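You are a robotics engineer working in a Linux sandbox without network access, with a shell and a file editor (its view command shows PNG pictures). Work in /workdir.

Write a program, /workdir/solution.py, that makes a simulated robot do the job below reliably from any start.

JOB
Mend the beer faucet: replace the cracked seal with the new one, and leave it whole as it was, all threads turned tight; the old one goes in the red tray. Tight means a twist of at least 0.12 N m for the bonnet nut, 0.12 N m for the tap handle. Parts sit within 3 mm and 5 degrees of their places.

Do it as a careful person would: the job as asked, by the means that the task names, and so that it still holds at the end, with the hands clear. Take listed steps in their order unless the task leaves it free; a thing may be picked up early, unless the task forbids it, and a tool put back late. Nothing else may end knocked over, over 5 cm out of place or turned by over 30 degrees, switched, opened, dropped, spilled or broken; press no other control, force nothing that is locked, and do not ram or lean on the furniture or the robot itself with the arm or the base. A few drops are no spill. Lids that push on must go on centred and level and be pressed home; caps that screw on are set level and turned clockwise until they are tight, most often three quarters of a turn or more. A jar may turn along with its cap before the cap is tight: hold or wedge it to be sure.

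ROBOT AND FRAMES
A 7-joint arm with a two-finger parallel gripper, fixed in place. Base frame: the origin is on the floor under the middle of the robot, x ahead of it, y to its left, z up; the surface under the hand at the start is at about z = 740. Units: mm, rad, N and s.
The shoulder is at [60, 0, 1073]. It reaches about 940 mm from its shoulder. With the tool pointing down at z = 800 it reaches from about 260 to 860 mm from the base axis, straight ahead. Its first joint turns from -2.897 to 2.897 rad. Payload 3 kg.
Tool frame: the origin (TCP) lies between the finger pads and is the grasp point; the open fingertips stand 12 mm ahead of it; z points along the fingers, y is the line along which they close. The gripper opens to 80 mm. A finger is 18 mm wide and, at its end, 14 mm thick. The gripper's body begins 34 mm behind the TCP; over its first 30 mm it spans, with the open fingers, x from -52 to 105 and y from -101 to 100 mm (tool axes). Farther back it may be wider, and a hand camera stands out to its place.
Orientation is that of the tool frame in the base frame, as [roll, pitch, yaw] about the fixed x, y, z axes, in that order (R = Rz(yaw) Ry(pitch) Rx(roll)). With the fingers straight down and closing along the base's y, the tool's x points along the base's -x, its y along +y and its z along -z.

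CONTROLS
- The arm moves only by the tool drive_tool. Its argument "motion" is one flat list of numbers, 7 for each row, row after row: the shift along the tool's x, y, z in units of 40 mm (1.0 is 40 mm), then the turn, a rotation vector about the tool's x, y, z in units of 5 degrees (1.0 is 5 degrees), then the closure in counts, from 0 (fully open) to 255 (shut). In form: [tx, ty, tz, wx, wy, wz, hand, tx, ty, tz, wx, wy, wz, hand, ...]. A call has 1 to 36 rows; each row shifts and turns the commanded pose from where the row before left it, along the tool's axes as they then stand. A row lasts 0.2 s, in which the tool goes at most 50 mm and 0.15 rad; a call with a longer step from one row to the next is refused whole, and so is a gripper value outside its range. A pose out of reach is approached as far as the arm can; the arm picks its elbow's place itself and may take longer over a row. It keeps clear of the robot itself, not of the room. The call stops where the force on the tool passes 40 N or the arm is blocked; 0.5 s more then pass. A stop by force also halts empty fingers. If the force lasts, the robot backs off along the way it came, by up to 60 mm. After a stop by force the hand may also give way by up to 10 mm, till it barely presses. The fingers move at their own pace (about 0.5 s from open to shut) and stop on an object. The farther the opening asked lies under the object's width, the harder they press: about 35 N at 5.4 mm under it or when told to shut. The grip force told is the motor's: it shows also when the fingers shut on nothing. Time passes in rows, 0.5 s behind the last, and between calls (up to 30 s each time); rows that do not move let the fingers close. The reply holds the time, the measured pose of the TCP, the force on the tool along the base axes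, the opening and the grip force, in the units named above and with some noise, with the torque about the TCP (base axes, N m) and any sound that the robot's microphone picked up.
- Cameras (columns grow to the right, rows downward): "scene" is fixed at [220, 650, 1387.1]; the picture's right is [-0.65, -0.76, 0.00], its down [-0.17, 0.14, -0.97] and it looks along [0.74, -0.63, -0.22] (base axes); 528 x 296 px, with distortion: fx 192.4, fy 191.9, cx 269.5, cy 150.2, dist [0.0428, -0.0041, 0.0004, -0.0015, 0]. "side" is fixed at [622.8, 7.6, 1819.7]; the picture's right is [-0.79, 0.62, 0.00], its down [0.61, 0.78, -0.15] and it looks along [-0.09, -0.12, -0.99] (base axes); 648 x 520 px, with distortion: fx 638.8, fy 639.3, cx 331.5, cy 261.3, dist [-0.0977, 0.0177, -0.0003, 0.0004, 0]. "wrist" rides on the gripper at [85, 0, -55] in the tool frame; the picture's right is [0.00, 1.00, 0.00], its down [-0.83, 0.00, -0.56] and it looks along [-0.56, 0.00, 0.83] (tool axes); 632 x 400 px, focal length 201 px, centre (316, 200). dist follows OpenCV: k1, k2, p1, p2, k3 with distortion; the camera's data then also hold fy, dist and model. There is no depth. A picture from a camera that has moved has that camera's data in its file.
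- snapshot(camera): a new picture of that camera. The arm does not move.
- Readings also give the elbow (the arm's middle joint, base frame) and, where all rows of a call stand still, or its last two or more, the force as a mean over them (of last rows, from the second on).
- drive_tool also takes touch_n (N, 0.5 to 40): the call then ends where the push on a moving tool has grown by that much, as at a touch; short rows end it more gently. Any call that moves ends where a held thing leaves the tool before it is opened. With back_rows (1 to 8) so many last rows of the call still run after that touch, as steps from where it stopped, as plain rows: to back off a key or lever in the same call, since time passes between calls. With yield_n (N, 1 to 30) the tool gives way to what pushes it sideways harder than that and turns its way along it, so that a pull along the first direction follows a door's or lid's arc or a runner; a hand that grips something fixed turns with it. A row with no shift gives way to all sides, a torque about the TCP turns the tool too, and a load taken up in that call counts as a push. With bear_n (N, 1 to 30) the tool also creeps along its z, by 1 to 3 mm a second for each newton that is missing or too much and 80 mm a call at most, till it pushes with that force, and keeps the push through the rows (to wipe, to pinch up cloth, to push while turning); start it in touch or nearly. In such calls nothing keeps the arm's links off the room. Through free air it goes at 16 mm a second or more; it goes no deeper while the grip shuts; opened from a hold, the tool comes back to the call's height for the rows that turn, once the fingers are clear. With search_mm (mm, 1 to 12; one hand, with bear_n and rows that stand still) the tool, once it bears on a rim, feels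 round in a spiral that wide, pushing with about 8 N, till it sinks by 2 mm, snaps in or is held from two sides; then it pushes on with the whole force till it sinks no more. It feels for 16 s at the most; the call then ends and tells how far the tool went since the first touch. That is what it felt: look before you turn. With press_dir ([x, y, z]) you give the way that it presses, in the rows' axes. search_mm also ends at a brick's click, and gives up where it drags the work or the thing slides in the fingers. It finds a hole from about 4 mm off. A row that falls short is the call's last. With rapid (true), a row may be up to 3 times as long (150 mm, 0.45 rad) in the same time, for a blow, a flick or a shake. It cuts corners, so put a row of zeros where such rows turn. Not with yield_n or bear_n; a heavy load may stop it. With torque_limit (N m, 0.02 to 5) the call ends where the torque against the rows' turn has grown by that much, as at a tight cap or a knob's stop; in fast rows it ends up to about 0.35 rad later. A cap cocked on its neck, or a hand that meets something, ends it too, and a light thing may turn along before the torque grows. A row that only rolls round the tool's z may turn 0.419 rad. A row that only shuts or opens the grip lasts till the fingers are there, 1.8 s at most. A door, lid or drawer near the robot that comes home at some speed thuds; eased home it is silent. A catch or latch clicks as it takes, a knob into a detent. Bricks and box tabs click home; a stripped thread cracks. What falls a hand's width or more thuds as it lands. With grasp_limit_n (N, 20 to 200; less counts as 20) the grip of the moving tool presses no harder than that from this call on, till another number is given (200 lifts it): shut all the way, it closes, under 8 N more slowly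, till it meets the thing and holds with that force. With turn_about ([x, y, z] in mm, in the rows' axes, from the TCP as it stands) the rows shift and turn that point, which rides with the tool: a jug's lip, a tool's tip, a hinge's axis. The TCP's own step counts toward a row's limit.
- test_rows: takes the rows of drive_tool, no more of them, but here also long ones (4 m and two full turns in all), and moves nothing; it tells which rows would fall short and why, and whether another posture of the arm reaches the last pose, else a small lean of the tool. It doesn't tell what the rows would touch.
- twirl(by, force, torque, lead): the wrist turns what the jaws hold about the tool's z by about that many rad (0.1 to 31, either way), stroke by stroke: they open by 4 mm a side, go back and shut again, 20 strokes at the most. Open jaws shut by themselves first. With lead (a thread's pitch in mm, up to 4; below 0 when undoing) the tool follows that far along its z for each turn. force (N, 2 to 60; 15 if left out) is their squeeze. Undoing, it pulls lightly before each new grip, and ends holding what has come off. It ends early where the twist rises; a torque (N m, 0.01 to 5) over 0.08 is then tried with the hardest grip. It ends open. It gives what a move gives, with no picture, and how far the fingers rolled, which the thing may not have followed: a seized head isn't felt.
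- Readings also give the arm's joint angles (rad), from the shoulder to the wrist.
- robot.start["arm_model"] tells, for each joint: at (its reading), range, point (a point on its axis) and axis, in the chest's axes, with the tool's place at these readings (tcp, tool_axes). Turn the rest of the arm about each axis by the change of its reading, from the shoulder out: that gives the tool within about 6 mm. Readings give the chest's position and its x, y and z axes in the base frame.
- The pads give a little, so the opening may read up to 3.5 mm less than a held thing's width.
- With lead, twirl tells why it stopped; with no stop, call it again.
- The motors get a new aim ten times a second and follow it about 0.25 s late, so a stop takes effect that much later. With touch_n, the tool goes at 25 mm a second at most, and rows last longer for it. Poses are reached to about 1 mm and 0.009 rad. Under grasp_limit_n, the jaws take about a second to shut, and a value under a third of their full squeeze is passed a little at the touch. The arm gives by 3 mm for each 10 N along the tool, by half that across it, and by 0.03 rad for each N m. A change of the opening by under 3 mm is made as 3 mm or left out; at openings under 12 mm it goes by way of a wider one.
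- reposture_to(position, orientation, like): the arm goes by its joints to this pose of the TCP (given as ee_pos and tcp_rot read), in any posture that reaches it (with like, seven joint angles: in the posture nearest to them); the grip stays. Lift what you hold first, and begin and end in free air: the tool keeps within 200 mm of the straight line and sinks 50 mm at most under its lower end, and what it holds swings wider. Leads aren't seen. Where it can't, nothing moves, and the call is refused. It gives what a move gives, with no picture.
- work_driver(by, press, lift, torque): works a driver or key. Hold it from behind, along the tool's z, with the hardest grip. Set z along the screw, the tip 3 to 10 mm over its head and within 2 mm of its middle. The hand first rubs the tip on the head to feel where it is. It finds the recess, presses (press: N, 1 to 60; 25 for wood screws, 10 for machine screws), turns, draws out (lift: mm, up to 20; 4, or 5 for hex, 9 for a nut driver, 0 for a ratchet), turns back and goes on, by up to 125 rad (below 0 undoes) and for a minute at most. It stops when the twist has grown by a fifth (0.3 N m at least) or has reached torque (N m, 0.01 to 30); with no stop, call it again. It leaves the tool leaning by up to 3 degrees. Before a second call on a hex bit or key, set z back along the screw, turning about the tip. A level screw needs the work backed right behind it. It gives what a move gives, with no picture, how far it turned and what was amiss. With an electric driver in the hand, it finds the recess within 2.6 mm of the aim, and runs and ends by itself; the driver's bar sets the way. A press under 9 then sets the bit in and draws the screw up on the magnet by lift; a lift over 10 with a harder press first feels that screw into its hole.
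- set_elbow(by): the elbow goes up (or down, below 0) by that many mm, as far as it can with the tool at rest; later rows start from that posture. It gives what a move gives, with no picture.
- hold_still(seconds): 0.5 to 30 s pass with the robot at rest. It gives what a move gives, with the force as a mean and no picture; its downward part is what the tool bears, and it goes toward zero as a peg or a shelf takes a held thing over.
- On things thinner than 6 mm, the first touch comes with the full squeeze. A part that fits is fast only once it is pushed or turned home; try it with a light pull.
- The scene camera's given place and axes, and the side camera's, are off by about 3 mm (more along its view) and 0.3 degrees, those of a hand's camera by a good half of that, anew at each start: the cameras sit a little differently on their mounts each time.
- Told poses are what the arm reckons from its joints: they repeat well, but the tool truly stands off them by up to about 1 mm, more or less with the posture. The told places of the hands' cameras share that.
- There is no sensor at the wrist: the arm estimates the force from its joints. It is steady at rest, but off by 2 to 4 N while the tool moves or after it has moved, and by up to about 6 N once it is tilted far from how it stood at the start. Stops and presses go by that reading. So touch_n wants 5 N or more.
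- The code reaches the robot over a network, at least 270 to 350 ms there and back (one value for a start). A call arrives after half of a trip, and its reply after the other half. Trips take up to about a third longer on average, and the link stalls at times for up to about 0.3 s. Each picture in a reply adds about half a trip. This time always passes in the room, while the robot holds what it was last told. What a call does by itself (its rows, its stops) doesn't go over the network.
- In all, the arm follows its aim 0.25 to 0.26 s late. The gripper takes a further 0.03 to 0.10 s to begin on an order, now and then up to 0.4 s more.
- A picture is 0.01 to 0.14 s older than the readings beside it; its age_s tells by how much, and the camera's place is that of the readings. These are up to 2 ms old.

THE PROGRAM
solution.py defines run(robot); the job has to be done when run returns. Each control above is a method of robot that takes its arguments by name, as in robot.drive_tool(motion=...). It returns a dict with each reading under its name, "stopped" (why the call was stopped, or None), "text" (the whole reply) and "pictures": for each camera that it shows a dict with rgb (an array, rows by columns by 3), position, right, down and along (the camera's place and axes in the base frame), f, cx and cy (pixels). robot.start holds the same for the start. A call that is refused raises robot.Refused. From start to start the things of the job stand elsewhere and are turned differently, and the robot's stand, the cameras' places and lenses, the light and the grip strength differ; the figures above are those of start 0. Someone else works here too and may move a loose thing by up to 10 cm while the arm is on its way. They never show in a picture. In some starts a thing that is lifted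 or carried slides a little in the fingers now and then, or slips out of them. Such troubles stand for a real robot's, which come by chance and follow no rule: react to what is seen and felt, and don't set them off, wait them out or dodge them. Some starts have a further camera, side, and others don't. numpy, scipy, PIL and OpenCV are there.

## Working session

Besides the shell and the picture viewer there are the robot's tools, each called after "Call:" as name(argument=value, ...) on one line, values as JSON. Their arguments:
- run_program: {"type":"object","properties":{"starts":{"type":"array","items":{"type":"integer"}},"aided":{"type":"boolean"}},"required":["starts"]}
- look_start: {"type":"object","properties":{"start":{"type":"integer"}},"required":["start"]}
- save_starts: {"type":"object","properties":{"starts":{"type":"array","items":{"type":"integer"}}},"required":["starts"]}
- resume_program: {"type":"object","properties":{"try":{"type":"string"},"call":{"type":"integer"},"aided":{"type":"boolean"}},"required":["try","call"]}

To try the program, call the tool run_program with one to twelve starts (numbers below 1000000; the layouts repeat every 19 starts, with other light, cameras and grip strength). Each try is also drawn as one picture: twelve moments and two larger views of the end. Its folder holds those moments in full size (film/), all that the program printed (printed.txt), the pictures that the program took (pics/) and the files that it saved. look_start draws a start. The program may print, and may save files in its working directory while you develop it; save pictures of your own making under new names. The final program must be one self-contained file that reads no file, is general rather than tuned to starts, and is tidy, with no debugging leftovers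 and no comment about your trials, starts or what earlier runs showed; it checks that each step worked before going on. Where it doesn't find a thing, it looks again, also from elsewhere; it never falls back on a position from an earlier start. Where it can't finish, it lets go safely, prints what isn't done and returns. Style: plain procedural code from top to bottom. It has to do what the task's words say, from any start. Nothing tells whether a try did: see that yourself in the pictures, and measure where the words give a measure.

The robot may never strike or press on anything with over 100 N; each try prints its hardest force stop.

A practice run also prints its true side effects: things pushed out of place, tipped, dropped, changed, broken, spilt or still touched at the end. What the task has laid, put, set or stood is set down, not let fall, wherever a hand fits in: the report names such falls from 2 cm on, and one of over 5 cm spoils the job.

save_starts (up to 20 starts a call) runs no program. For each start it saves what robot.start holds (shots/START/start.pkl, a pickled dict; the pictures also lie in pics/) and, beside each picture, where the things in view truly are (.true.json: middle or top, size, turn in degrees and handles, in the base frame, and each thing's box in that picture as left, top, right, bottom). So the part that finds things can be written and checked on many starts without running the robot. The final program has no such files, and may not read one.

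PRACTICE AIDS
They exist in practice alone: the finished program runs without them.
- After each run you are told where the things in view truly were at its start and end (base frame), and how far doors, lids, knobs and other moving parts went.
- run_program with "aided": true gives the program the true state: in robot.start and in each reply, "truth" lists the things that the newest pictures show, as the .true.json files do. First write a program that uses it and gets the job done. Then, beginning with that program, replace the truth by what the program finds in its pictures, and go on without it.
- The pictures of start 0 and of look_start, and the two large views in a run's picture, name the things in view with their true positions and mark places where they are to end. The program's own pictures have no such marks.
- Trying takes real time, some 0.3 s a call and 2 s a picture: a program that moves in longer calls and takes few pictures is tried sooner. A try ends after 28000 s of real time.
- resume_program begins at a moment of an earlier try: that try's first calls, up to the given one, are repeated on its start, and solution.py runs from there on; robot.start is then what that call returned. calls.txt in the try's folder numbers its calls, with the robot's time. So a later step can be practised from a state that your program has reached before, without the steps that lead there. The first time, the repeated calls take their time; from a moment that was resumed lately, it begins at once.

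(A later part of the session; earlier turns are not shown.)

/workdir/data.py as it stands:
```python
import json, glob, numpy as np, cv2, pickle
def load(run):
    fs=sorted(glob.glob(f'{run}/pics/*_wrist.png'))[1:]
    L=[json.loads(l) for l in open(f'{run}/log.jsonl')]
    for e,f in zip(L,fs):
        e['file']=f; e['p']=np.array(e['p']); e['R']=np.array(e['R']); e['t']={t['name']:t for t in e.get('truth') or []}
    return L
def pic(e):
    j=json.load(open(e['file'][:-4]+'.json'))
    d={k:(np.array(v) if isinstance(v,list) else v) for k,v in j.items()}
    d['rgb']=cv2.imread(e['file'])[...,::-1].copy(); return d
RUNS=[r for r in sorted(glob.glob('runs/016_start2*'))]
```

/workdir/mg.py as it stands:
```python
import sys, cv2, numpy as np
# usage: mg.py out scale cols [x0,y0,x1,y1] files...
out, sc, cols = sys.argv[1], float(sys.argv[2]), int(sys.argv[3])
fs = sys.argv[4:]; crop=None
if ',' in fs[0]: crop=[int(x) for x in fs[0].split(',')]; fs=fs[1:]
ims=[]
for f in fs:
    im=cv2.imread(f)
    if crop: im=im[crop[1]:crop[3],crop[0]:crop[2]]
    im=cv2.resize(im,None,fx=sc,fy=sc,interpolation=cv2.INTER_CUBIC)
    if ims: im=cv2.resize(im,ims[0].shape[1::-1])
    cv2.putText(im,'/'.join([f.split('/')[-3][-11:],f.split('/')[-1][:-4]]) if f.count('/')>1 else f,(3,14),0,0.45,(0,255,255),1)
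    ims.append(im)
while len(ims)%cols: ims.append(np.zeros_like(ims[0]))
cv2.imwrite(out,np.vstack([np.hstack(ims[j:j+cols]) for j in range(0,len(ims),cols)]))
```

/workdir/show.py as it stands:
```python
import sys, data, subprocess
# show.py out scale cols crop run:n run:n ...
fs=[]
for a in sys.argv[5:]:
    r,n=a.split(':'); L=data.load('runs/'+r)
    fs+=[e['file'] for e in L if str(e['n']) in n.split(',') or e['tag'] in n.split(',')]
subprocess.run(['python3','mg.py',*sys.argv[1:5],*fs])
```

Call:
run_program(starts=[229,231,237,238,241,242,243,244,245,246,228,234], aided=true)

```text
start 229: the program ran to its end; ended at 798 s after 480 calls; force stops 0; side effects: none; picture: runs/026_start229/film.png
truly, at the start (base frame, mm): new seal middle [129.0, 460.0, 744.0], turned 71.0 degrees; bonnet nut middle [209.0, 576.0, 857.0], turned -45.0 degrees; tap handle middle [209.0, 576.0, 923.0], turned -45.0 degrees; faucet scrap top [339.0, 389.0, 744.0], turned -45.0 degrees
truly, at the end (base frame, mm): new seal middle [208.0, 576.0, 859.0], turned 73.0 degrees; bonnet nut middle [208.0, 576.0, 858.0], turned 119.0 degrees; tap handle middle [208.0, 576.0, 924.0], turned -153.0 degrees; cracked seal middle [342.0, 392.0, 748.0], turned -49.0 degrees; faucet scrap top [339.0, 389.0, 744.0], turned -45.0 degrees; beer faucet middle [226.0, 559.0, 819.0], turned -45.0 degrees; faucet leaflet middle [363.0, 731.0, 873.0], turned -45.0 degrees; bar mat middle [46.0, 697.0, 743.0], turned -45.0 degrees; table football ball middle [417.0, 453.0, 761.0], turned -134.0 degrees; red tray middle [339.0, 389.0, 752.0], turned -45.0 degrees; odds dish middle [417.0, 453.0, 749.0], turned -44.0 degrees
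STOP 447.6 stopped in row 10: it sank and bears again, or is held from two sides; the commanded pose is now the measured one
The faucet is mended.

start 231: the program ran to its end; ended at 789 s after 478 calls; force stops 0; side effects: none; picture: runs/026_start231/film.png
truly, at the start (base frame, mm): new seal middle [47.0, 604.0, 744.0], turned -143.0 degrees; bonnet nut middle [173.0, 612.0, 857.0], turned -45.0 degrees; tap handle middle [173.0, 612.0, 923.0], turned -45.0 degrees; faucet scrap top [304.0, 424.0, 744.0], turned -45.0 degrees
truly, at the end (base frame, mm): new seal middle [173.0, 612.0, 859.0], turned -150.0 degrees; bonnet nut middle [173.0, 612.0, 858.0], turned 147.0 degrees; tap handle middle [173.0, 612.0, 924.0], turned -175.0 degrees; cracked seal middle [306.0, 428.0, 748.0], turned -64.0 degrees; faucet scrap top [304.0, 424.0, 744.0], turned -45.0 degrees; beer faucet middle [191.0, 595.0, 819.0], turned -45.0 degrees; faucet leaflet middle [301.0, 790.0, 873.0], turned -45.0 degrees; bar mat middle [10.0, 732.0, 743.0], turned -45.0 degrees; red tray middle [304.0, 424.0, 752.0], turned -45.0 degrees; table football ball middle [466.0, 447.0, 761.0], turned -133.0 degrees
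The faucet is mended.

start 237: the program ran to its end; ended at 610 s after 348 calls; force stops 0; side effects: none; picture: runs/026_start237/film.png
truly, at the start (base frame, mm): new seal middle [187.0, 685.0, 750.0], turned -144.0 degrees; bonnet nut middle [350.0, 647.0, 857.0], turned -45.0 degrees; tap handle middle [350.0, 647.0, 923.0], turned -45.0 degrees; faucet scrap top [481.0, 460.0, 744.0], turned -45.0 degrees
truly, at the end (base frame, mm): new seal middle [187.0, 685.0, 750.0], turned -144.0 degrees; bonnet nut middle [313.0, 425.0, 750.0], turned -159.0 degrees; tap handle middle [233.0, 532.0, 781.0], turned -160.0 degrees; cracked seal middle [484.0, 467.0, 748.0], turned 12.0 degrees; faucet scrap top [481.0, 460.0, 744.0], turned -45.0 degrees; red tray middle [481.0, 460.0, 752.0], turned -45.0 degrees; table football ball middle [637.0, 461.0, 761.0], turned -140.0 degrees; odds dish middle [637.0, 461.0, 749.0], turned -50.0 degrees; beer faucet middle [367.0, 630.0, 819.0], turned -44.0 degrees
Trying to fit the new seal: the fingers met something at the new seal.
Trying to fit the new seal: the fingers met something at the new seal.
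no match at hover new seal
Trying to fit the new seal: the new seal was not found.
Trying to fit the new seal: the fingers met something at the new seal.
no match at hover new seal
Trying to fit the new seal: the new seal was not found.
Not done: fit the new seal; screw the bonnet nut tight; screw the tap handle tight

start 238: the program ran to its end; ended at 891 s after 543 calls; force stops 0; side effects: faucet handle on the floor; picture: runs/026_start238/film.png
truly, at the start (base frame, mm): new seal middle [-9.0, 809.0, 750.0], turned -24.0 degrees; bonnet nut middle [173.0, 682.0, 857.0], turned -45.0 degrees; tap handle middle [173.0, 682.0, 923.0], turned -45.0 degrees; faucet scrap top [304.0, 495.0, 744.0], turned -45.0 degrees
truly, at the end (base frame, mm): new seal middle [174.0, 684.0, 859.0], turned -14.0 degrees; bonnet nut middle [173.0, 684.0, 858.0], turned 154.0 degrees; tap handle middle [-597.0, 220.0, 12.0], turned -172.0 degrees; cracked seal middle [305.0, 500.0, 748.0], turned 12.0 degrees; faucet scrap top [304.0, 495.0, 744.0], turned -45.0 degrees; red tray middle [304.0, 495.0, 752.0], turned -45.0 degrees; table football ball middle [459.0, 560.0, 761.0], turned -119.0 degrees; odds dish middle [459.0, 560.0, 749.0], turned -29.0 degrees; beer faucet middle [191.0, 666.0, 819.0], turned -45.0 degrees
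STOP 133.2 stopped in row 19: the held thing left the tool; the commanded pose is now the measured one
Trying to take off the tap handle: the tap handle slipped out of the fingers.
STOP 550.5 stopped in row 10: it sank and bears again, or is held from two sides; the commanded pose is now the measured one
Trying to screw the tap handle tight: the tap handle was not found.
Trying to screw the tap handle tight: the tap handle was not found.
Trying to screw the tap handle tight: the tap handle was not found.
Trying to screw the tap handle tight: the tap handle was not found.
Trying to screw the tap handle tight: the tap handle was not found.
Not done: screw the tap handle tight

start 241: the program ran to its end; ended at 1060 s after 648 calls; force stops 0; side effects: none; picture: runs/026_start241/film.png
truly, at the start (base frame, mm): new seal middle [472.0, 338.0, 744.0], turned 0.0 degrees; bonnet nut middle [605.0, 260.0, 857.0], turned -90.0 degrees; tap handle middle [605.0, 260.0, 923.0], turned -90.0 degrees; faucet scrap top [565.0, 35.0, 744.0], turned -90.0 degrees
truly, at the end (base frame, mm): new seal middle [598.0, 261.0, 859.0], turned 4.0 degrees; bonnet nut middle [599.0, 261.0, 858.0], turned 140.0 degrees; tap handle middle [446.0, 166.0, 752.0], turned -159.0 degrees; cracked seal middle [566.0, 37.0, 748.0], turned -95.0 degrees; faucet scrap top [565.0, 35.0, 744.0], turned -90.0 degrees; beer faucet middle [600.0, 236.0, 819.0], turned -88.0 degrees; red tray middle [565.0, 35.0, 752.0], turned -90.0 degrees; table football ball middle [675.0, -36.0, 761.0], turned 168.0 degrees; odds dish middle [675.0, -36.0, 749.0], turned -102.0 degrees
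Trying to take off the bonnet nut: the faucet's stem was not found.
STOP 486.2 stopped in row 10: it sank and bears again, or is held from two sides; the commanded pose is now the measured one
STOP 498.7 stopped in row 10: it sank and bears again, or is held from two sides; the commanded pose is now the measured one
no match at hover bonnet nut
STOP 573.0 stopped in row 5: the held thing left the tool; the commanded pose is now the measured one
Trying to screw the bonnet nut tight: the bonnet nut slipped out of the fingers.
STOP 647.0 stopped in row 10: it sank and bears again, or is held from two sides; the commanded pose is now the measured one
STOP 849.3 stopped in row 4: the held thing left the tool; the commanded pose is now the measured one
Trying to screw the tap handle tight: the tap handle slipped out of the fingers.
no match at hover tap handle
Trying to screw the tap handle tight: the tap handle was not found.
no match at hover tap handle
Trying to screw the tap handle tight: the tap handle was not found.
no match at hover tap handle
Trying to screw the tap handle tight: the tap handle was not found.
no match at hover tap handle
Trying to screw the tap handle tight: the tap handle was not found.
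Not done: screw the tap handle tight

start 242: the program ran to its end; ended at 825 s after 466 calls; force stops 0; side effects: none; picture: runs/026_start242/film.png
truly, at the start (base frame, mm): new seal middle [190.0, 659.0, 744.0], turned 115.0 degrees; bonnet nut middle [315.0, 682.0, 857.0], turned -45.0 degrees; tap handle middle [315.0, 682.0, 923.0], turned -45.0 degrees; faucet scrap top [445.0, 495.0, 744.0], turned -45.0 degrees
truly, at the end (base frame, mm): new seal middle [324.0, 427.0, 744.0], turned 120.0 degrees; bonnet nut middle [60.0, 682.0, 750.0], turned -111.0 degrees; tap handle middle [232.0, 517.0, 781.0], turned -162.0 degrees; cracked seal middle [443.0, 496.0, 748.0], turned 6.0 degrees; faucet scrap top [445.0, 495.0, 744.0], turned -45.0 degrees; red tray middle [445.0, 495.0, 752.0], turned -45.0 degrees; beer faucet middle [332.0, 665.0, 819.0], turned -45.0 degrees; table football ball middle [585.0, 513.0, 761.0], turned -137.0 degrees; odds dish middle [585.0, 513.0, 749.0], turned -47.0 degrees
Trying to fit the new seal: the new seal has slid in the fingers.
Trying to fit the new seal: the new seal has slid in the fingers.
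Trying to fit the new seal: the new seal has slid in the fingers.
Trying to fit the new seal: the new seal has slid in the fingers.
Trying to fit the new seal: the new seal has slid in the fingers.
Not done: fit the new seal; screw the bonnet nut tight; screw the tap handle tight

start 243: the program ran to its end; ended at 694 s after 414 calls; force stops 0; side effects: none; picture: runs/026_start243/film.png
truly, at the start (base frame, mm): new seal middle [368.0, 252.0, 744.0], turned 159.0 degrees; bonnet nut middle [555.0, 360.0, 857.0], turned -90.0 degrees; tap handle middle [555.0, 360.0, 923.0], turned -90.0 degrees; faucet scrap top [515.0, 135.0, 744.0], turned -90.0 degrees
truly, at the end (base frame, mm): new seal middle [556.0, 360.0, 859.0], turned 128.0 degrees; bonnet nut middle [319.0, 567.0, 750.0], turned -159.0 degrees; tap handle middle [388.0, 397.0, 781.0], turned -159.0 degrees; faucet scrap top [515.0, 135.0, 744.0], turned -90.0 degrees; faucet leaflet middle [755.0, 388.0, 873.0], turned -88.0 degrees; bar mat middle [525.0, 560.0, 743.0], turned -90.0 degrees; beer faucet middle [556.0, 335.0, 819.0], turned -90.0 degrees
no match at hover new seal
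STOP 460.5 stopped in row 10: it sank and bears again, or is held from two sides; the commanded pose is now the measured one
STOP 514.6 stopped in row 4: the held thing left the tool; the commanded pose is now the measured one
Trying to screw the bonnet nut tight: the bonnet nut slipped out of the fingers.
Trying to screw the bonnet nut tight: the bonnet nut was not found.
Trying to screw the bonnet nut tight: the bonnet nut was not found.
Trying to screw the bonnet nut tight: the bonnet nut was not found.
Trying to screw the bonnet nut tight: the bonnet nut was not found.
Not done: screw the bonnet nut tight; screw the tap handle tight

start 244: the program ran to its end; ended at 899 s after 555 calls; force stops 0; side effects: none; picture: runs/026_start244/film.png
truly, at the start (base frame, mm): new seal middle [523.0, 660.0, 750.0], turned 102.0 degrees; bonnet nut middle [605.0, 410.0, 857.0], turned -90.0 degrees; tap handle middle [605.0, 410.0, 923.0], turned -90.0 degrees; faucet scrap top [565.0, 185.0, 744.0], turned -90.0 degrees
truly, at the end (base frame, mm): new seal middle [605.0, 411.0, 859.0], turned -15.0 degrees; bonnet nut middle [605.0, 411.0, 858.0], turned 82.0 degrees; tap handle middle [605.0, 411.0, 924.0], turned 136.0 degrees; cracked seal middle [565.0, 187.0, 748.0], turned -8.0 degrees; faucet scrap top [565.0, 185.0, 744.0], turned -90.0 degrees; beer faucet middle [605.0, 386.0, 819.0], turned -90.0 degrees; faucet leaflet middle [794.0, 451.0, 873.0], turned -90.0 degrees; red tray middle [565.0, 185.0, 752.0], turned -90.0 degrees; bar mat middle [504.0, 645.0, 743.0], turned -84.0 degrees; table football ball middle [723.0, 159.0, 761.0], turned -162.0 degrees; odds dish middle [723.0, 159.0, 749.0], turned -72.0 degrees
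STOP 453.3 stopped in row 5: the held thing left the tool; the commanded pose is now the measured one
Trying to fit the new seal: the new seal slipped out of the fingers.
STOP 796.8 stopped in row 10: it sank and bears again, or is held from two sides; the commanded pose is now the measured one
The faucet is mended.

start 245: the program ran to its end; ended at 866 s after 509 calls; force stops 0; side effects: none; picture: runs/026_start245/film.png
truly, at the start (base frame, mm): new seal middle [38.0, 649.0, 750.0], turned 151.0 degrees; bonnet nut middle [279.0, 647.0, 857.0], turned -45.0 degrees; tap handle middle [279.0, 647.0, 923.0], turned -45.0 degrees; faucet scrap top [410.0, 460.0, 744.0], turned -45.0 degrees
truly, at the end (base frame, mm): 
STOP 120.2 stopped in row 22: the held thing left the tool; the commanded pose is now the measured one
Trying to take off the tap handle: the tap handle slipped out of the fingers.
no match at hover bonnet nut
no match at hover bonnet nut
Trying to screw the bonnet nut tight: the bonnet nut was not found.
no match at hover bonnet nut
STOP 597.0 stopped in row 4: the held thing left the tool; the commanded pose is now the measured one
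Trying to screw the bonnet nut tight: the bonnet nut slipped out of the fingers.
Trying to screw the bonnet nut tight: the bonnet nut has slid in the fingers.
no match at hover bonnet nut
no match at hover bonnet nut
Trying to screw the bonnet nut tight: the bonnet nut was not found.
no match at hover bonnet nut
Trying to screw the bonnet nut tight: the bonnet nut has slid in the fingers.
Not done: screw the bonnet nut tight; screw the tap handle tight

start 246: the program ran to its end; ended at 858 s after 486 calls; force stops 0; side effects: none; picture: runs/026_start246/film.png
truly, at the start (base frame, mm): new seal middle [408.0, 621.0, 750.0], turned -99.0 degrees; bonnet nut middle [505.0, 360.0, 857.0], turned -90.0 degrees; tap handle middle [505.0, 360.0, 923.0], turned -90.0 degrees; faucet scrap top [465.0, 135.0, 744.0], turned -90.0 degrees; table football ball middle [570.0, 70.0, 761.0], turned 176.0 degrees; red tray middle [465.0, 135.0, 752.0], turned -90.0 degrees; odds dish middle [570.0, 70.0, 749.0], turned -94.0 degrees
truly, at the end (base frame, mm): new seal middle [507.0, 363.0, 859.0], turned -156.0 degrees; bonnet nut middle [507.0, 363.0, 858.0], turned -120.0 degrees; tap handle middle [507.0, 363.0, 924.0], turned 156.0 degrees; cracked seal middle [470.0, 138.0, 748.0], turned -89.0 degrees; faucet scrap top [465.0, 135.0, 744.0], turned -90.0 degrees; beer faucet middle [507.0, 338.0, 819.0], turned -90.0 degrees; faucet leaflet middle [692.0, 373.0, 873.0], turned -90.0 degrees; bar mat middle [463.0, 578.0, 743.0], turned -80.0 degrees; red tray middle [465.0, 135.0, 752.0], turned -90.0 degrees; table football ball middle [570.0, 70.0, 761.0], turned 176.0 degrees; odds dish middle [570.0, 70.0, 749.0], turned -94.0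 degrees
The faucet is mended.

start 228: the program ran to its end; ended at 1108 s after 632 calls; force stops 0; side effects: none; picture: runs/026_start228/film.png
truly, at the start (base frame, mm): new seal middle [702.0, 25.0, 750.0], turned 121.0 degrees; bonnet nut middle [647.0, -138.0, 857.0], turned -135.0 degrees; tap handle middle [647.0, -138.0, 923.0], turned -135.0 degrees; faucet scrap top [460.0, -269.0, 744.0], turned -135.0 degrees
truly, at the end (base frame, mm): new seal middle [647.0, -137.0, 859.0], turned 110.0 degrees; bonnet nut middle [647.0, -137.0, 858.0], turned -114.0 degrees; tap handle middle [497.0, -56.0, 781.0], turned 139.0 degrees; cracked seal middle [463.0, -266.0, 748.0], turned -133.0 degrees; faucet scrap top [460.0, -269.0, 744.0], turned -135.0 degrees; beer faucet middle [630.0, -155.0, 819.0], turned -134.0 degrees; red tray middle [460.0, -269.0, 752.0], turned -135.0 degrees; faucet leaflet middle [810.0, -251.0, 873.0], turned -134.0 degrees; table football ball middle [536.0, -371.0, 761.0], turned 125.0 degrees; bar mat middle [774.0, 69.0, 743.0], turned -140.0 degrees; odds dish middle [536.0, -371.0, 749.0], turned -145.0 degrees
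STOP 571.4 stopped in row 10: it sank and bears again, or is held from two sides; the commanded pose is now the measured one
STOP 582.6 stopped in row 10: it sank and bears again, or is held from two sides; the commanded pose is now the measured one
STOP 599.7 stopped in row 10: it sank and bears again, or is held from two sides; the commanded pose is now the measured one
STOP 608.6 stopped in row 10: it sank and bears again, or is held from two sides; the commanded pose is now the measured one
Trying to screw the tap handle tight: the tap handle has slid in the fingers.
Trying to screw the tap handle tight: the tap handle has slid in the fingers.
Trying to screw the tap handle tight: the tap handle has slid in the fingers.
Trying to screw the tap handle tight: the tap handle has slid in the fingers.
Trying to screw the tap handle tight: the tap handle has slid in the fingers.
Not done: screw the tap handle tight

start 234: the program ran to its end; ended at 914 s after 534 calls; force stops 0; side effects: none; picture: runs/026_start234/film.png
truly, at the start (base frame, mm): new seal middle [114.0, 636.0, 744.0], turned -68.0 degrees; bonnet nut middle [315.0, 682.0, 857.0], turned -45.0 degrees; tap handle middle [315.0, 682.0, 923.0], turned -45.0 degrees; faucet scrap top [445.0, 495.0, 744.0], turned -45.0 degrees
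truly, at the end (base frame, mm): new seal middle [315.0, 686.0, 859.0], turned -90.0 degrees; bonnet nut middle [315.0, 685.0, 858.0], turned -136.0 degrees; tap handle middle [315.0, 685.0, 924.0], turned -176.0 degrees; cracked seal middle [449.0, 500.0, 748.0], turned 1.0 degrees; faucet scrap top [445.0, 495.0, 744.0], turned -45.0 degrees; beer faucet middle [332.0, 668.0, 819.0], turned -46.0 degrees; faucet leaflet middle [464.0, 835.0, 873.0], turned -45.0 degrees; bar mat middle [152.0, 803.0, 743.0], turned -45.0 degrees; red tray middle [445.0, 495.0, 752.0], turned -45.0 degrees; table football ball middle [586.0, 508.0, 761.0], turned -109.0 degrees; odds dish middle [586.0, 508.0, 749.0], turned -19.0 degrees
STOP 725.4 stopped in row 10: it sank and bears again, or is held from two sides; the commanded pose is now the measured one
STOP 733.5 stopped in row 10: it sank and bears again, or is held from two sides; the commanded pose is now the measured one
STOP 747.5 stopped in row 10: it sank and bears again, or is held from two sides; the commanded pose is now the measured one
STOP 756.5 stopped in row 10: it sank and bears again, or is held from two sides; the commanded pose is now the measured one
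Trying to screw the tap handle tight: the tap handle does not go onto the stem.
The faucet is mended.
```

```bash
cd /workdir; python3 summ.py 'runs/026_*' | sed 's/\[STOP [0-9.]* stopped in row 10: it sank[^]]*\]/[srch]/g; s/TROUBLE the //g; s/stopped in row//g'
```

```text
228 r0.12 t1.1 t0.8 t0.7 L8.8 Ss-0.3 t0.5 L4.1 Sn31.9 [srch] Sn29.6 [srch] Sn14.6 Sn28.2 [srch] Sn14.4 [srch] Sn3.1 T0.8 t1.2 L4.1 Sh16.9 [tap handle has slid in the fingers] L3.1 Sh16.8 [tap handle has slid in the fingers] L3.2 Sh16.8 [tap handle has slid in the fingers] L4.2 Sh17.2 [tap handle has slid in the fingers] L4.1 Sh16.8 [tap handle has slid in the fingers] | stem 0.83 ASKEW bonnet nut [-7.1 -0.4 15.5] tilt 0 ASKEW tap handle [-6.2  0.3 20.7] tilt 0 ASKEW tap handle [-5.5 -0.1 20.9] tilt 0 ASKEW tap handle [-6.1  0.4 21.7] tilt 0 ASKEW tap handle [-6.4 -0.1 21.3] tilt 0 ASKEW tap handle [-5.7 -1.  21.2] tilt 1
229 r0.08 t1.1 t0.6 t1.0 L-1.1 Ss41.5 [srch] Ss0.5 t1.0 L0.2 Sn-0.0 T-0.0 t1.2 L1.0 Sh0.4 T0.5 t1.6 | stem 0.71
231 r0.22 t0.9 t0.3 t0.1 L0.3 Ss-0.1 t0.0 L0.8 Sn0.1 T0.0 t0.2 L0.7 Sh0.3 T0.3 t0.8 | stem 0.75
234 r0.17 t-0.4 t-0.8 t-0.7 L-4.0 Ss-0.2 t-0.7 L-1.5 Sn-0.7 T0.2 t-0.8 L-1.8 Sh11.9 [srch] Sh11.9 [srch] Sh11.8 Sh11.7 [srch] Sh11.6 [srch] Sh11.6 [tap handle does not go onto the ste] L-1.6 Sh0.2 T0.1 t-0.3 | stem 0.88 SLID tap handle [ 1.4  0.3 11. ] tilt 1
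237 r0.14 t0.9 t0.5 t0.5 L1.5 [fingers met something at the new se] L0.8 [fingers met something at the new se] [no match at hover new seal] [new seal was not found] L0.8 [fingers met something at the new se] [no match at hover new seal] [new seal was not found] | stem 0.7
238 r0.27 t1.3 [STOP 133.2  19: the held thing le] [tap handle slipped out of the finge] t0.7 t0.4 L6.3 Ss-1.0 t0.2 L0.8 Sn24.0 [srch] Sn-0.6 T0.1 t0.4 [tap handle was not found] [tap handle was not found] [tap handle was not found] [tap handle was not found] [tap handle was not found] | stem 0.79 MOVED tap handle 1279 @10handle tilt 87
241 r0.35 t0.4 [faucet's stem was not found] t-0.2 t-0.2 L1.4 Ss42.4 [srch] Ss35.4 [srch] Ss-1.6 t-0.3 [no match at hover bonnet nut] L1.6 [STOP 573.0  5: the held thing lef] [bonnet nut slipped out of the finge] L2.3 Sn25.9 [srch] Sn0.4 T-0.0 t0.3 L3.9 [STOP 849.3  4: the held thing lef] [tap handle slipped out of the finge] [no match at hover tap handle] [tap handle was not found] [no match at hover tap handle] [tap handle was not found] [no match at hover tap handle] [tap handle was not found] [no match at hover tap handle] [tap handle was not found] | stem 0.58 MOVED bonnet nut 74 @41hover tilt 0 MOVED new seal 8 @53stem tilt 0 ASKEW tap handle [-6.5  0.5 20.8] tilt 0
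242 r0.28 t0.9 t0.2 t0.3 L3.5 Ss48.7 [new seal has slid in the fingers] L4.2 Ss48.5 [new seal has slid in the fingers] L4.6 Ss48.9 [new seal has slid in the fingers] L3.1 Ss48.7 [new seal has slid in the fingers] L3.9 Ss48.1 [new seal has slid in the fingers] | stem 0.88 ASKEW new seal [-6.7 -0.1 11.4] tilt 0 ASKEW new seal [-6.4 -0.  10.8] tilt 0 ASKEW new seal [-6.2 -0.6 11.3] tilt 0 ASKEW new seal [-7.2 -0.1 11. ] tilt 0 ASKEW new seal [-6.  -0.1 13.1] tilt 1 SLID new seal [ 0.6  0.4 -0.6] tilt 6
243 r0.26 t1.1 t0.6 t0.9 [no match at hover new seal] L-0.6 Ss41.5 [srch] Ss-0.1 t0.5 L0.9 [STOP 514.6  4: the held thing lef] [bonnet nut slipped out of the finge] [bonnet nut was not found] [bonnet nut was not found] [bonnet nut was not found] [bonnet nut was not found] | stem 0.83 MOVED new seal 75 @22hover tilt 0
244 r0.16 t1.2 t0.9 t0.7 L6.5 [STOP 453.3  5: the held thing lef] [new seal slipped out of the fingers] L7.4 Ss0.1 t0.8 L2.0 Sn0.3 T0.0 t0.6 L0.9 Sh8.8 [srch] Sh0.3 T0.2 t1.4 | stem 0.75 ASKEW new seal [1.  0.8 9.8] tilt 180 SLID bonnet nut [-0.1 -0.1  2.5] tilt 0
245 r0.18 t0.8 [STOP 120.2  22: the held thing le] [tap handle slipped out of the finge] t0.3 t0.4 L8.0 Ss-0.8 t0.3 [no match at hover bonnet nut] [no match at hover bonnet nut] [bonnet nut was not found] [no match at hover bonnet nut] L2.4 [STOP 597.0  4: the held thing lef] [bonnet nut slipped out of the finge] L4.1 Sn48.3 [bonnet nut has slid in the fingers] [no match at hover bonnet nut] [no match at hover bonnet nut] [bonnet nut was not found] [no match at hover bonnet nut] L4.4 Sn48.2 [bonnet nut has slid in the fingers] | stem 0.83 MOVED tap handle 230 @10handle tilt 87 ASKEW bonnet nut [-6.1  0.1 15.5] tilt 180 ASKEW bonnet nut [-7.   0.4 15. ] tilt 180 SLID bonnet nut [0.1 0.3 2.7] tilt 175
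246 r0.3 t0.2 t0.0 t-0.3 L4.4 Ss0.3 t-0.2 L-0.8 Sn-0.1 T0.1 t-0.2 L0.2 Sh0.0 T0.6 t0.6 | stem 0.67
```

```bash
cd /workdir; for r in 238 241 243 244 245; do echo == $r; grep -B3 "left the tool.*" runs/026_start$r/trace.txt | grep -v "^##" | grep -v LOOK | sed 's/stopped in row/SR/; s/; the commanded pose is now the measured one//' | cut -c1-170; done
```

```text
== 238
    t126.2 p[173.7, 683.2, 947.4] r[3.138, 0.0, 1.468] F[0.5, 0.9, -1.5] Tz-0.08 w24.1 q7 -2.988 
  stroke 970.05 rise 3.5
    t128.5 p[173.4, 682.8, 994.0] r[3.138, 0.0, 1.468] F[0.6, -0.2, 0.0] Tz0.14 w24.1 q7 -3.005 
    t133.2 p[66.6, 607.9, 991.0] r[3.136, 0.0, -1.253] F[0.5, -0.2, -1.1] Tz0.08 w0.0 q7 -0.272 SR 19: the held thing left the tool heard=thud
== 241
    t569.2 p[437.4, -8.9, 760.0] r[-3.14, 0.0, 3.118] F[0.0, -0.6, 0.8] Tz0.2 w27.2 q7 0.644 
    t571.2 p[437.1, -9.6, 785.2] r[-3.14, 0.0, 3.117] F[-1.1, -0.1, -1.8] Tz-0.1 w27.2 q7 0.513 
    t573.0 p[436.1, -8.8, 957.2] r[3.141, 0.004, 3.121] F[-0.5, 0.1, -1.3] Tz0.02 w0.0 q7 -0.354 SR 5: the held thing left the tool heard=thud
--
    t845.8 p[427.2, 193.2, 801.8] r[-3.137, -0.005, -2.754] F[-1.3, -0.9, 1.9] Tz0.18 w25.0 q7 -0.752 
    t847.7 p[426.8, 193.1, 826.8] r[-3.137, -0.005, -2.754] F[-0.8, -0.1, -1.5] Tz0.04 w25.0 q7 -0.705 
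    t849.3 p[427.3, 193.8, 946.1] r[-3.138, -0.007, -2.754] F[-1.2, -0.3, -0.6] Tz0.15 w0.0 q7 -0.552 SR 4: the held thing left the tool
== 243
    t511.5 p[383.2, 528.1, 759.9] r[3.138, 0.002, -1.522] F[1.2, -1.1, -0.2] Tz-0.06 w27.0 q7 -0.284 
    t513.4 p[382.6, 528.0, 784.4] r[3.138, 0.002, -1.522] F[1.4, -1.9, -1.2] Tz-0.11 w27.0 q7 -0.298 
    t514.6 p[382.7, 528.1, 892.7] r[-3.141, 0.0, -1.52] F[1.1, -0.2, 1.1] Tz-0.23 w0.0 q7 -0.375 SR 4: the held thing left the tool
== 244
    t448.7 p[517.7, 649.3, 787.4] r[-3.138, 0.238, -2.183] F[-0.7, 2.3, -0.9] Tz-0.08 w17.6 q7 0.272 
    t451.3 p[506.9, 633.9, 954.2] r[-3.14, 0.238, -2.183] F[-0.7, 0.2, 0.4] Tz-0.08 w17.6 q7 0.239 
    t453.3 p[570.3, 512.3, 954.5] r[3.14, 0.239, -2.36] F[0.0, 3.0, 0.1] Tz-0.25 w0.0 q7 0.255 SR 5: the held thing left the tool heard=thud
== 245
    t112.9 p[278.9, 647.2, 946.7] r[3.135, 0.005, 1.3] F[-0.8, -1.2, 0.8] Tz-0.14 w24.4 q7 -2.99 
  stroke 969.56 rise 2.9
    t115.1 p[279.4, 647.4, 994.3] r[3.135, 0.005, 1.3] F[-0.2, -1.7, 1.7] Tz0.02 w24.4 q7 -3.009 
    t120.2 p[173.6, 564.7, 990.9] r[3.136, 0.003, -1.638] F[-0.1, -1.8, 1.6] Tz0.02 w0.0 q7 -0.096 SR 22: the held thing left the tool heard=thud
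--
    t593.7 p[247.4, 411.9, 760.1] r[-3.138, 0.0, -1.602] F[-0.6, -2.6, 0.9] Tz-0.12 w27.1 q7 -0.072 
    t595.5 p[247.1, 412.3, 785.3] r[-3.138, -0.007, -1.602] F[-0.5, -2.6, 1.4] Tz-0.19 w27.1 q7 -0.113 
    t597.0 p[247.1, 411.4, 899.7] r[-3.138, -0.005, -1.602] F[0.0, -1.8, 2.6] Tz-0.19 w0.0 q7 -0.37 SR 4: the held thing left the tool
```

```bash
cd /workdir; grep -E "LOOK|blob|fit|##" runs/026_start243/trace.txt | sed -n '/514.6/,$p' | head -14 | cut -c1-190; echo; grep -E "LOOK|blob|fit|##" runs/026_start245/trace.txt | grep -A1 -E "LOOK (10|16|17|18|3[0-9]) " | cut -c1-190 | head -30;  python3 - <<'E'
import data
for r,ns in (('243',range(33,37)),):
    print([(e['n'],e['tag']) for e in data.load('runs/026_start'+r)][28:40])
print([(e['n'],e['tag']) for e in data.load('runs/026_start237')][18:30])
E
```

```text
## STOP 514.6 stopped in row 4: the held thing left the tool; the commanded pose is now the measured one
## TROUBLE the bonnet nut slipped out of the fingers
  LOOK 35 stem new seal [556.0, 360.0, 859.0] 0; bonnet nut [319.0, 567.0, 750.0] 180; tap handle [388.0, 397.0, 781.0] 0; cracked seal [518.0, 136.0, 748.0] 0;
  fit stem [556.24 359.57 898.  ] off [-0.08 -0.17] dz 0.05 match 0.83
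  LOOK 36 high new seal [556.0, 360.0, 859.0] 0; bonnet nut [319.0, 567.0, 750.0] 180; tap handle [388.0, 397.0, 781.0] 0;
  LOOK 37 high new seal [556.0, 360.0, 859.0] 0; bonnet nut [319.0, 567.0, 750.0] 180; tap handle [388.0, 397.0, 781.0] 0; cracked seal [518.0, 136.0, 748.0] 0;
  LOOK 38 high new seal [556.0, 360.0, 859.0] 0; bonnet nut [319.0, 567.0, 750.0] 180; tap handle [388.0, 397.0, 781.0] 0;
  LOOK 39 high new seal [556.0, 360.0, 859.0] 0; bonnet nut [319.0, 567.0, 750.0] 180; tap handle [388.0, 397.0, 781.0] 0; cracked seal [518.0, 136.0, 748.0] 0;
  LOOK 40 high new seal [556.0, 360.0, 859.0] 0; bonnet nut [319.0, 567.0, 750.0] 180; tap handle [388.0, 397.0, 781.0] 0;
  LOOK 41 high new seal [556.0, 360.0, 859.0] 0; bonnet nut [319.0, 567.0, 750.0] 180; tap handle [388.0, 397.0, 781.0] 0; cracked seal [518.0, 136.0, 748.0] 0;
  blob bonnet nut [596.02 499.55 752.6 ] 185.63 0.78
  blob bonnet nut [886.27  90.22 752.6 ] 525.31 0.58
  LOOK 42 high new seal [556.0, 360.0, 859.0] 0; bonnet nut [319.0, 567.0, 750.0] 180; tap handle [388.0, 397.0, 781.0] 0;
## TROUBLE the bonnet nut was not found

  LOOK 10 handle new seal [38.0, 649.0, 750.0] 0; bonnet nut [279.0, 647.0, 857.0] 0; tap handle [175.0, 533.0, 752.0] 87;
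  fit tap handle [271.42 654.49 882.  ] off [-7.62  7.61] dz -1.3 match 0.2
--
  LOOK 16 stem new seal [38.0, 649.0, 750.0] 0; bonnet nut [248.0, 412.0, 750.0] 0; tap handle [175.0, 533.0, 752.0] 87; cracked seal [279.0, 647.0, 859.0] 0;
  fit stem [278.89 647.04 898.  ] off [-0.06  0.28] dz 1.99 match 0.92
--
  LOOK 17 tray new seal [38.0, 649.0, 750.0] 0; bonnet nut [248.0, 412.0, 750.0] 0; tap handle [175.0, 533.0, 752.0] 87; cracked seal [437.0, 485.0, 980.0] 0;
  LOOK 18 set new seal [38.0, 649.0, 750.0] 0; bonnet nut [248.0, 412.0, 750.0] 0; tap handle [175.0, 533.0, 752.0] 87; cracked seal [410.0, 461.0, 748.0] 0;
  LOOK 19 in tray new seal [38.0, 649.0, 750.0] 0; bonnet nut [248.0, 412.0, 750.0] 0; tap handle [175.0, 533.0, 752.0] 87; cracked seal [410.0, 461.0, 748.0] 0;
--
  LOOK 30 high new seal [280.0, 647.0, 859.0] 0; bonnet nut [248.0, 412.0, 750.0] 0; tap handle [175.0, 533.0, 752.0] 87; cracked seal [410.0, 461.0, 748.0] 0;
  blob bonnet nut [248.14 411.01 752.6 ] 639.48 1.0
--
  LOOK 31 high new seal [280.0, 647.0, 859.0] 0; bonnet nut [248.0, 412.0, 750.0] 0; tap handle [175.0, 533.0, 752.0] 87; cracked seal [410.0, 461.0, 748.0] 0;
  blob bonnet nut [253.51 413.58 752.6 ] 293.02 0.7
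--
  LOOK 32 hover new seal [280.0, 647.0, 859.0] 0; bonnet nut [248.0, 412.0, 750.0] 0; tap handle [175.0, 533.0, 752.0] 87; cracked seal [410.0, 461.0, 748.0] 0;
  fit bonnet nut [194.92 561.87 740.  ] off [10.6  -1.61] dz -0.2 match 0.18
--
  LOOK 33 high new seal [280.0, 647.0, 859.0] 0; bonnet nut [248.0, 412.0, 750.0] 0; tap handle [175.0, 533.0, 752.0] 87; cracked seal [410.0, 461.0, 748.0] 0;
  blob bonnet nut [253.47 412.43 752.6 ] 328.92 0.7
--
  LOOK 34 high new seal [280.0, 647.0, 859.0] 0; bonnet nut [248.0, 412.0, 750.0] 0; tap handle [175.0, 533.0, 752.0] 87;
  blob bonnet nut [426.99 579.34 752.6 ] 328.43 0.58
  LOOK 35 high new seal [280.0, 647.0, 859.0] 0; bonnet nut [248.0, 412.0, 750.0] 0; tap handle [175.0, 533.0, 752.0] 87; cracked seal [410.0, 461.0, 748.0] 0;
  blob bonnet nut [182.93 560.62 752.6 ] 232.38 0.74
  LOOK 36 high new seal [280.0, 647.0, 859.0] 0; bonnet nut [248.0, 412.0, 750.0] 0; tap handle [175.0, 533.0, 752.0] 87; cracked seal [410.0, 461.0, 748.0] 0;
  blob bonnet nut [253.19 406.91 752.6 ] 695.98 0.91
--
  LOOK 37 high new seal [280.0, 647.0, 859.0] 0; bonnet nut [248.0, 412.0, 750.0] 0; tap handle [175.0, 533.0, 752.0] 87;
[(29, 'stem'), (30, 'stem'), (31, 'high'), (32, 'hover'), (33, 'hover'), (34, 'gripped'), (35, 'stem'), (36, 'high'), (37, 'high'), (38, 'high'), (39, 'high'), (40, 'high')]
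[(19, 'stem'), (20, 'high'), (21, 'hover'), (22, 'hover'), (23, 'stem'), (24, 'high'), (25, 'hover'), (26, 'hover'), (27, 'stem'), (28, 'high'), (29, 'hover'), (30, 'high')]
```

```bash
cd /workdir; python3 show.py v/a.png 1.5 4 156,20,476,260 026_start243:31,36,37 026_start245:30,31,32,33,35 026_start237:20,21,22,29; grep -E "LOOK|blob|fit|##" runs/026_start245/trace.txt | grep -A2 -E "LOOK (3[7-9]|4[0-9]) " | sed 's/new seal[^;]*; //; s/tap handle[^;]*;//; s/cracked.*//' | cut -c1-110 | head -36
```

```text
  LOOK 37 high bonnet nut [248.0, 412.0, 750.0] 0; 
  LOOK 38 high bonnet nut [248.0, 412.0, 750.0] 0;  
  blob bonnet nut [245.66 408.16 752.6 ] 653.86 1.0
  blob bonnet nut [183.02 564.17 752.6 ] 189.31 0.76
  LOOK 39 high bonnet nut [248.0, 412.0, 750.0] 0; 
  blob bonnet nut [362.85 649.64 752.6 ] 835.72 0.68
  LOOK 40 high bonnet nut [248.0, 412.0, 750.0] 0;  
  LOOK 41 high bonnet nut [248.0, 412.0, 750.0] 0;  
  blob bonnet nut [242.64 411.36 752.6 ] 580.96 1.0
  blob bonnet nut [181.9  564.75 752.6 ] 181.14 0.67
--
  LOOK 42 high bonnet nut [248.0, 412.0, 750.0] 0; 
  blob bonnet nut [414.38 569.21 752.6 ] 560.79 0.55
  LOOK 43 high bonnet nut [248.0, 412.0, 750.0] 0;  
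  blob bonnet nut [181.84 561.38 752.6 ] 223.28 0.72
## TROUBLE the bonnet nut was not found
  LOOK 44 stem bonnet nut [248.0, 412.0, 750.0] 0;  
  fit stem [279.06 646.99 898.  ] off [ 0.13 -0.03] dz 2.2 match 0.92
  LOOK 45 high bonnet nut [248.0, 412.0, 750.0] 0;  
  blob bonnet nut [253.64 412.56 752.6 ] 336.39 0.72
  blob bonnet nut [184.27 563.27 752.6 ] 189.9 0.72
  LOOK 46 hover bonnet nut [248.0, 412.0, 750.0] 0;  
  fit bonnet nut [197.82 562.18 740.  ] off [13.55 -1.09] dz 0.24 match 0.17
## no match at hover bonnet nut
  LOOK 47 high bonnet nut [248.0, 412.0, 750.0] 0;  
  blob bonnet nut [253.06 411.33 752.6 ] 385.2 0.81
  blob bonnet nut [184.91 563.73 752.6 ] 197.68 0.78
  LOOK 48 high bonnet nut [248.0, 412.0, 750.0] 0;  
  blob bonnet nut [247.91 411.03 752.6 ] 620.76 1.0
  blob bonnet nut [185.45 564.39 752.6 ] 152.43 0.76
  LOOK 49 hover bonnet nut [248.0, 412.0, 750.0] 0;  
  fit bonnet nut [248.16 410.66 740.  ] off [ 0.24 -0.37] dz 2.79 match 0.73
  LOOK 50 hover bonnet nut [248.0, 412.0, 750.0] 0;  
```

View /workdir/v/a.png

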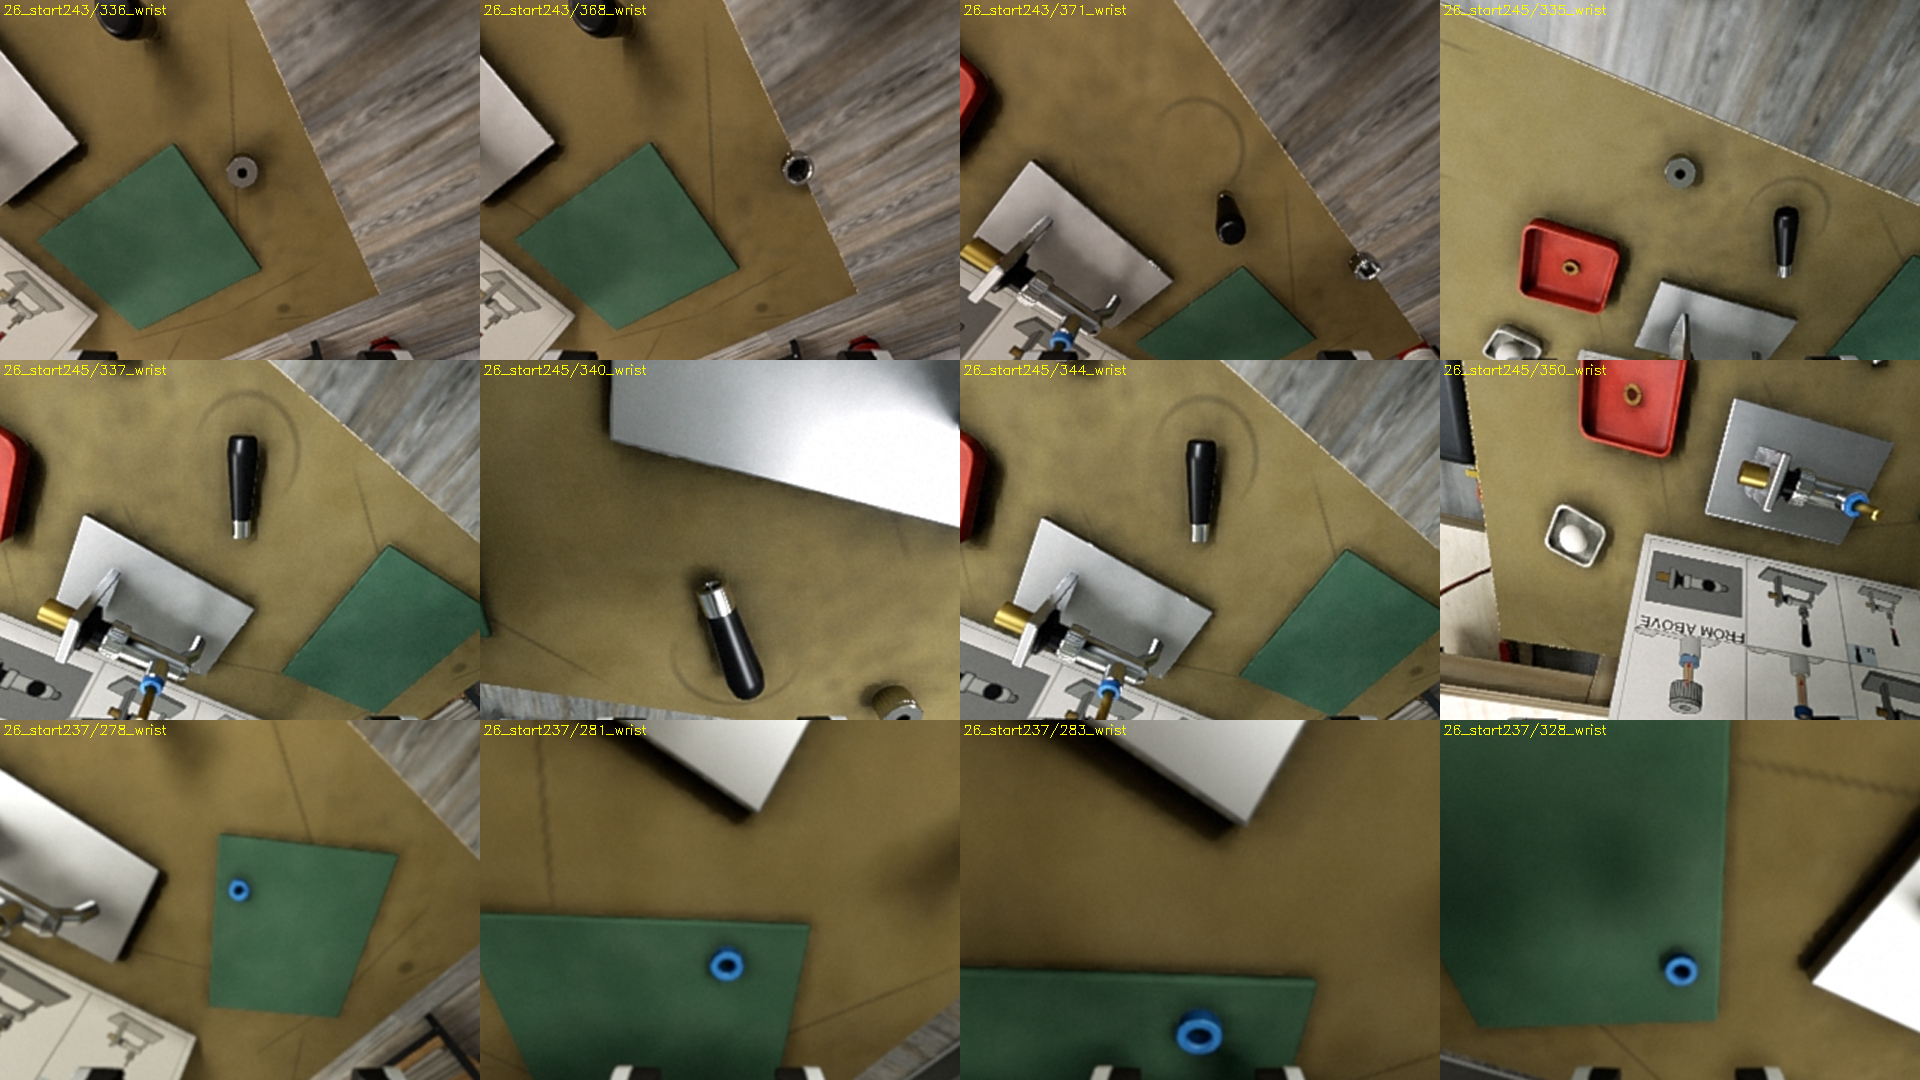

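```bash
cd /workdir; sed -n '/LOOK 28 /,/LOOK 30 /p' runs/026_start237/trace.txt | sed 's/new seal \[[^;]*; bon.*//' | cut -c1-140; echo; sed -n '/LOOK 28 /,/LOOK 31 /p' runs/026_start245/trace.txt | grep -v "^    t" | sed 's/new seal \[[^;]*; bon.*//' | cut -c1-140; echo; grep -E "fit stem|LOOK.*stem|##" runs/026_start241/trace.txt | head -24 | sed 's/new seal \[[^;]*; //' | cut -c1-120; sed -n '/LOOK 11 /,/LOOK 13 /p' runs/026_start241/trace.txt | cut -c1-120 | head -5
```

```text
  LOOK 28 high 
  blob new seal [187.01 689.21 744.8 ] 362.15 1.0
  heading [ 3.   -1.03  4.  ]
    t479.5 p[186.8, 688.4, 989.8] r[3.14, -0.005, 1.245] F[-0.1, -2.0, -0.5] Tz-0.04 w39.9 q7 -2.637 
    t486.0 p[186.1, 688.8, 846.2] r[3.138, 0.001, 1.246] F[0.9, -1.2, 0.3] Tz0.03 w39.9 q7 -2.576 
  LOOK 29 hover 
  fit new seal [186.21 683.3  746.  ] off [-0.81 -5.91] dz -0.28 match 0.63
## no match at hover new seal
    t488.3 p[189.2, 688.4, 990.1] r[3.14, 0.002, 1.245] F[3.3, 0.9, -1.8] Tz-0.06 w39.9 q7 -2.649 
    t493.3 p[185.7, 689.7, 990.1] r[3.136, -0.004, -1.754] F[0.5, -0.5, -0.4] Tz-0.03 w80.1 q7 0.168 
  LOOK 30 high 

  LOOK 28 high 
  blob bonnet nut [248.34 411.1  752.6 ] 622.94 1.0
  blob bonnet nut [185.5  563.64 752.6 ] 157.93 0.78
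  heading [ 0.8 27.2  0. ]
  LOOK 29 hover 
  fit bonnet nut [248.56 410.93 740.  ] off [ 0.22 -0.17] dz 4.72 match 0.56
## no match at hover bonnet nut
  LOOK 30 high 
  blob bonnet nut [248.14 411.01 752.6 ] 639.48 1.0
  blob bonnet nut [185.46 566.33 752.6 ] 171.16 0.76
  LOOK 31 high 

## ring [ 6.0451e+02  2.5946e+02 -3.3200e+00 -3.6000e-01] 0.35
## top tap handle 0.4
  LOOK 12 stem bonnet nut [605.0, 260.0, 857.0] 0; tap handle [433.0, 196.0, 781.0] 0;
  fit stem [597.65 259.08 898.  ] off [-6.86 -0.3 ] dz -0.34 match 0.83
  LOOK 13 stem bonnet nut [605.0, 260.0, 857.0] 0; tap handle [433.0, 196.0, 781.0] 0;
  fit stem [595.94 255.64 898.  ] off [-1.71 -3.44] dz -2.36 match 0.87
  LOOK 14 stem bonnet nut [605.0, 260.0, 857.0] 0; tap handle [433.0, 196.0, 781.0] 0;
  fit stem [599.64 260.26 898.  ] off [3.7  4.62] dz 2.19 match 0.72
  LOOK 15 stem bonnet nut [605.0, 260.0, 857.0] 0; tap handle [433.0, 196.0, 781.0] 0;
  fit stem [604.46 259.3  898.  ] off [ 4.82 -0.96] dz 3.04 match 0.72
  LOOK 16 stem bonnet nut [605.0, 260.0, 857.0] 0; tap handle [433.0, 196.0, 781.0] 0;
  fit stem [597.64 259.38 898.  ] off [-6.81  0.09] dz -1.25 match 0.83
  LOOK 17 stem bonnet nut [605.0, 260.0, 857.0] 0; tap handle [433.0, 196.0, 781.0] 0;
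  fit stem [596.75 256.   898.  ] off [-0.89 -3.39] dz -1.52 match 0.83
## TROUBLE the faucet's stem was not found
  LOOK 18 stem bonnet nut [605.0, 260.0, 857.0] 0; tap handle [433.0, 196.0, 781.0] 0;
  fit stem [597.93 258.92 898.  ] off [1.18 2.92] dz -1.23 match 0.79
  LOOK 19 stem bonnet nut [605.0, 260.0, 857.0] 0; tap handle [433.0, 196.0, 781.0] 0;
  fit stem [595.95 255.7  898.  ] off [-1.98 -3.22] dz -2.13 match 0.78
  LOOK 20 stem bonnet nut [605.0, 260.0, 857.0] 0; tap handle [433.0, 196.0, 781.0] 0;
  fit stem [604.45 259.4  898.  ] off [8.5 3.7] dz 3.04 match 1.0
  LOOK 21 stem bonnet nut [605.0, 260.0, 857.0] 0; tap handle [433.0, 196.0, 781.0] 0;
  fit stem [604.46 259.57 898.  ] off [0.01 0.17] dz 2.09 match 0.83
## top bonnet nut -0.2
  LOOK 11 set new seal [472.0, 338.0, 744.0] 0; bonnet nut [605.0, 260.0, 857.0] 0; tap handle [433.0, 196.0, 781.0] 0;
    t144.4 p[432.2, 195.8, 930.9] r[3.142, 0.002, -2.655] F[0.0, -0.6, -1.4] Tz0.01 w80.0 q7 -0.023 
    t146.5 p[604.6, 259.1, 928.4] r[3.14, -0.004, -3.1] F[-1.0, -0.4, 0.3] Tz0.06 w80.0 q7 0.426 
  LOOK 12 stem new seal [472.0, 338.0, 744.0] 0; bonnet nut [605.0, 260.0, 857.0] 0; tap handle [433.0, 196.0, 781.0] 0;
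  fit stem [597.65 259.08 898.  ] off [-6.86 -0.3 ] dz -0.34 match 0.83
```

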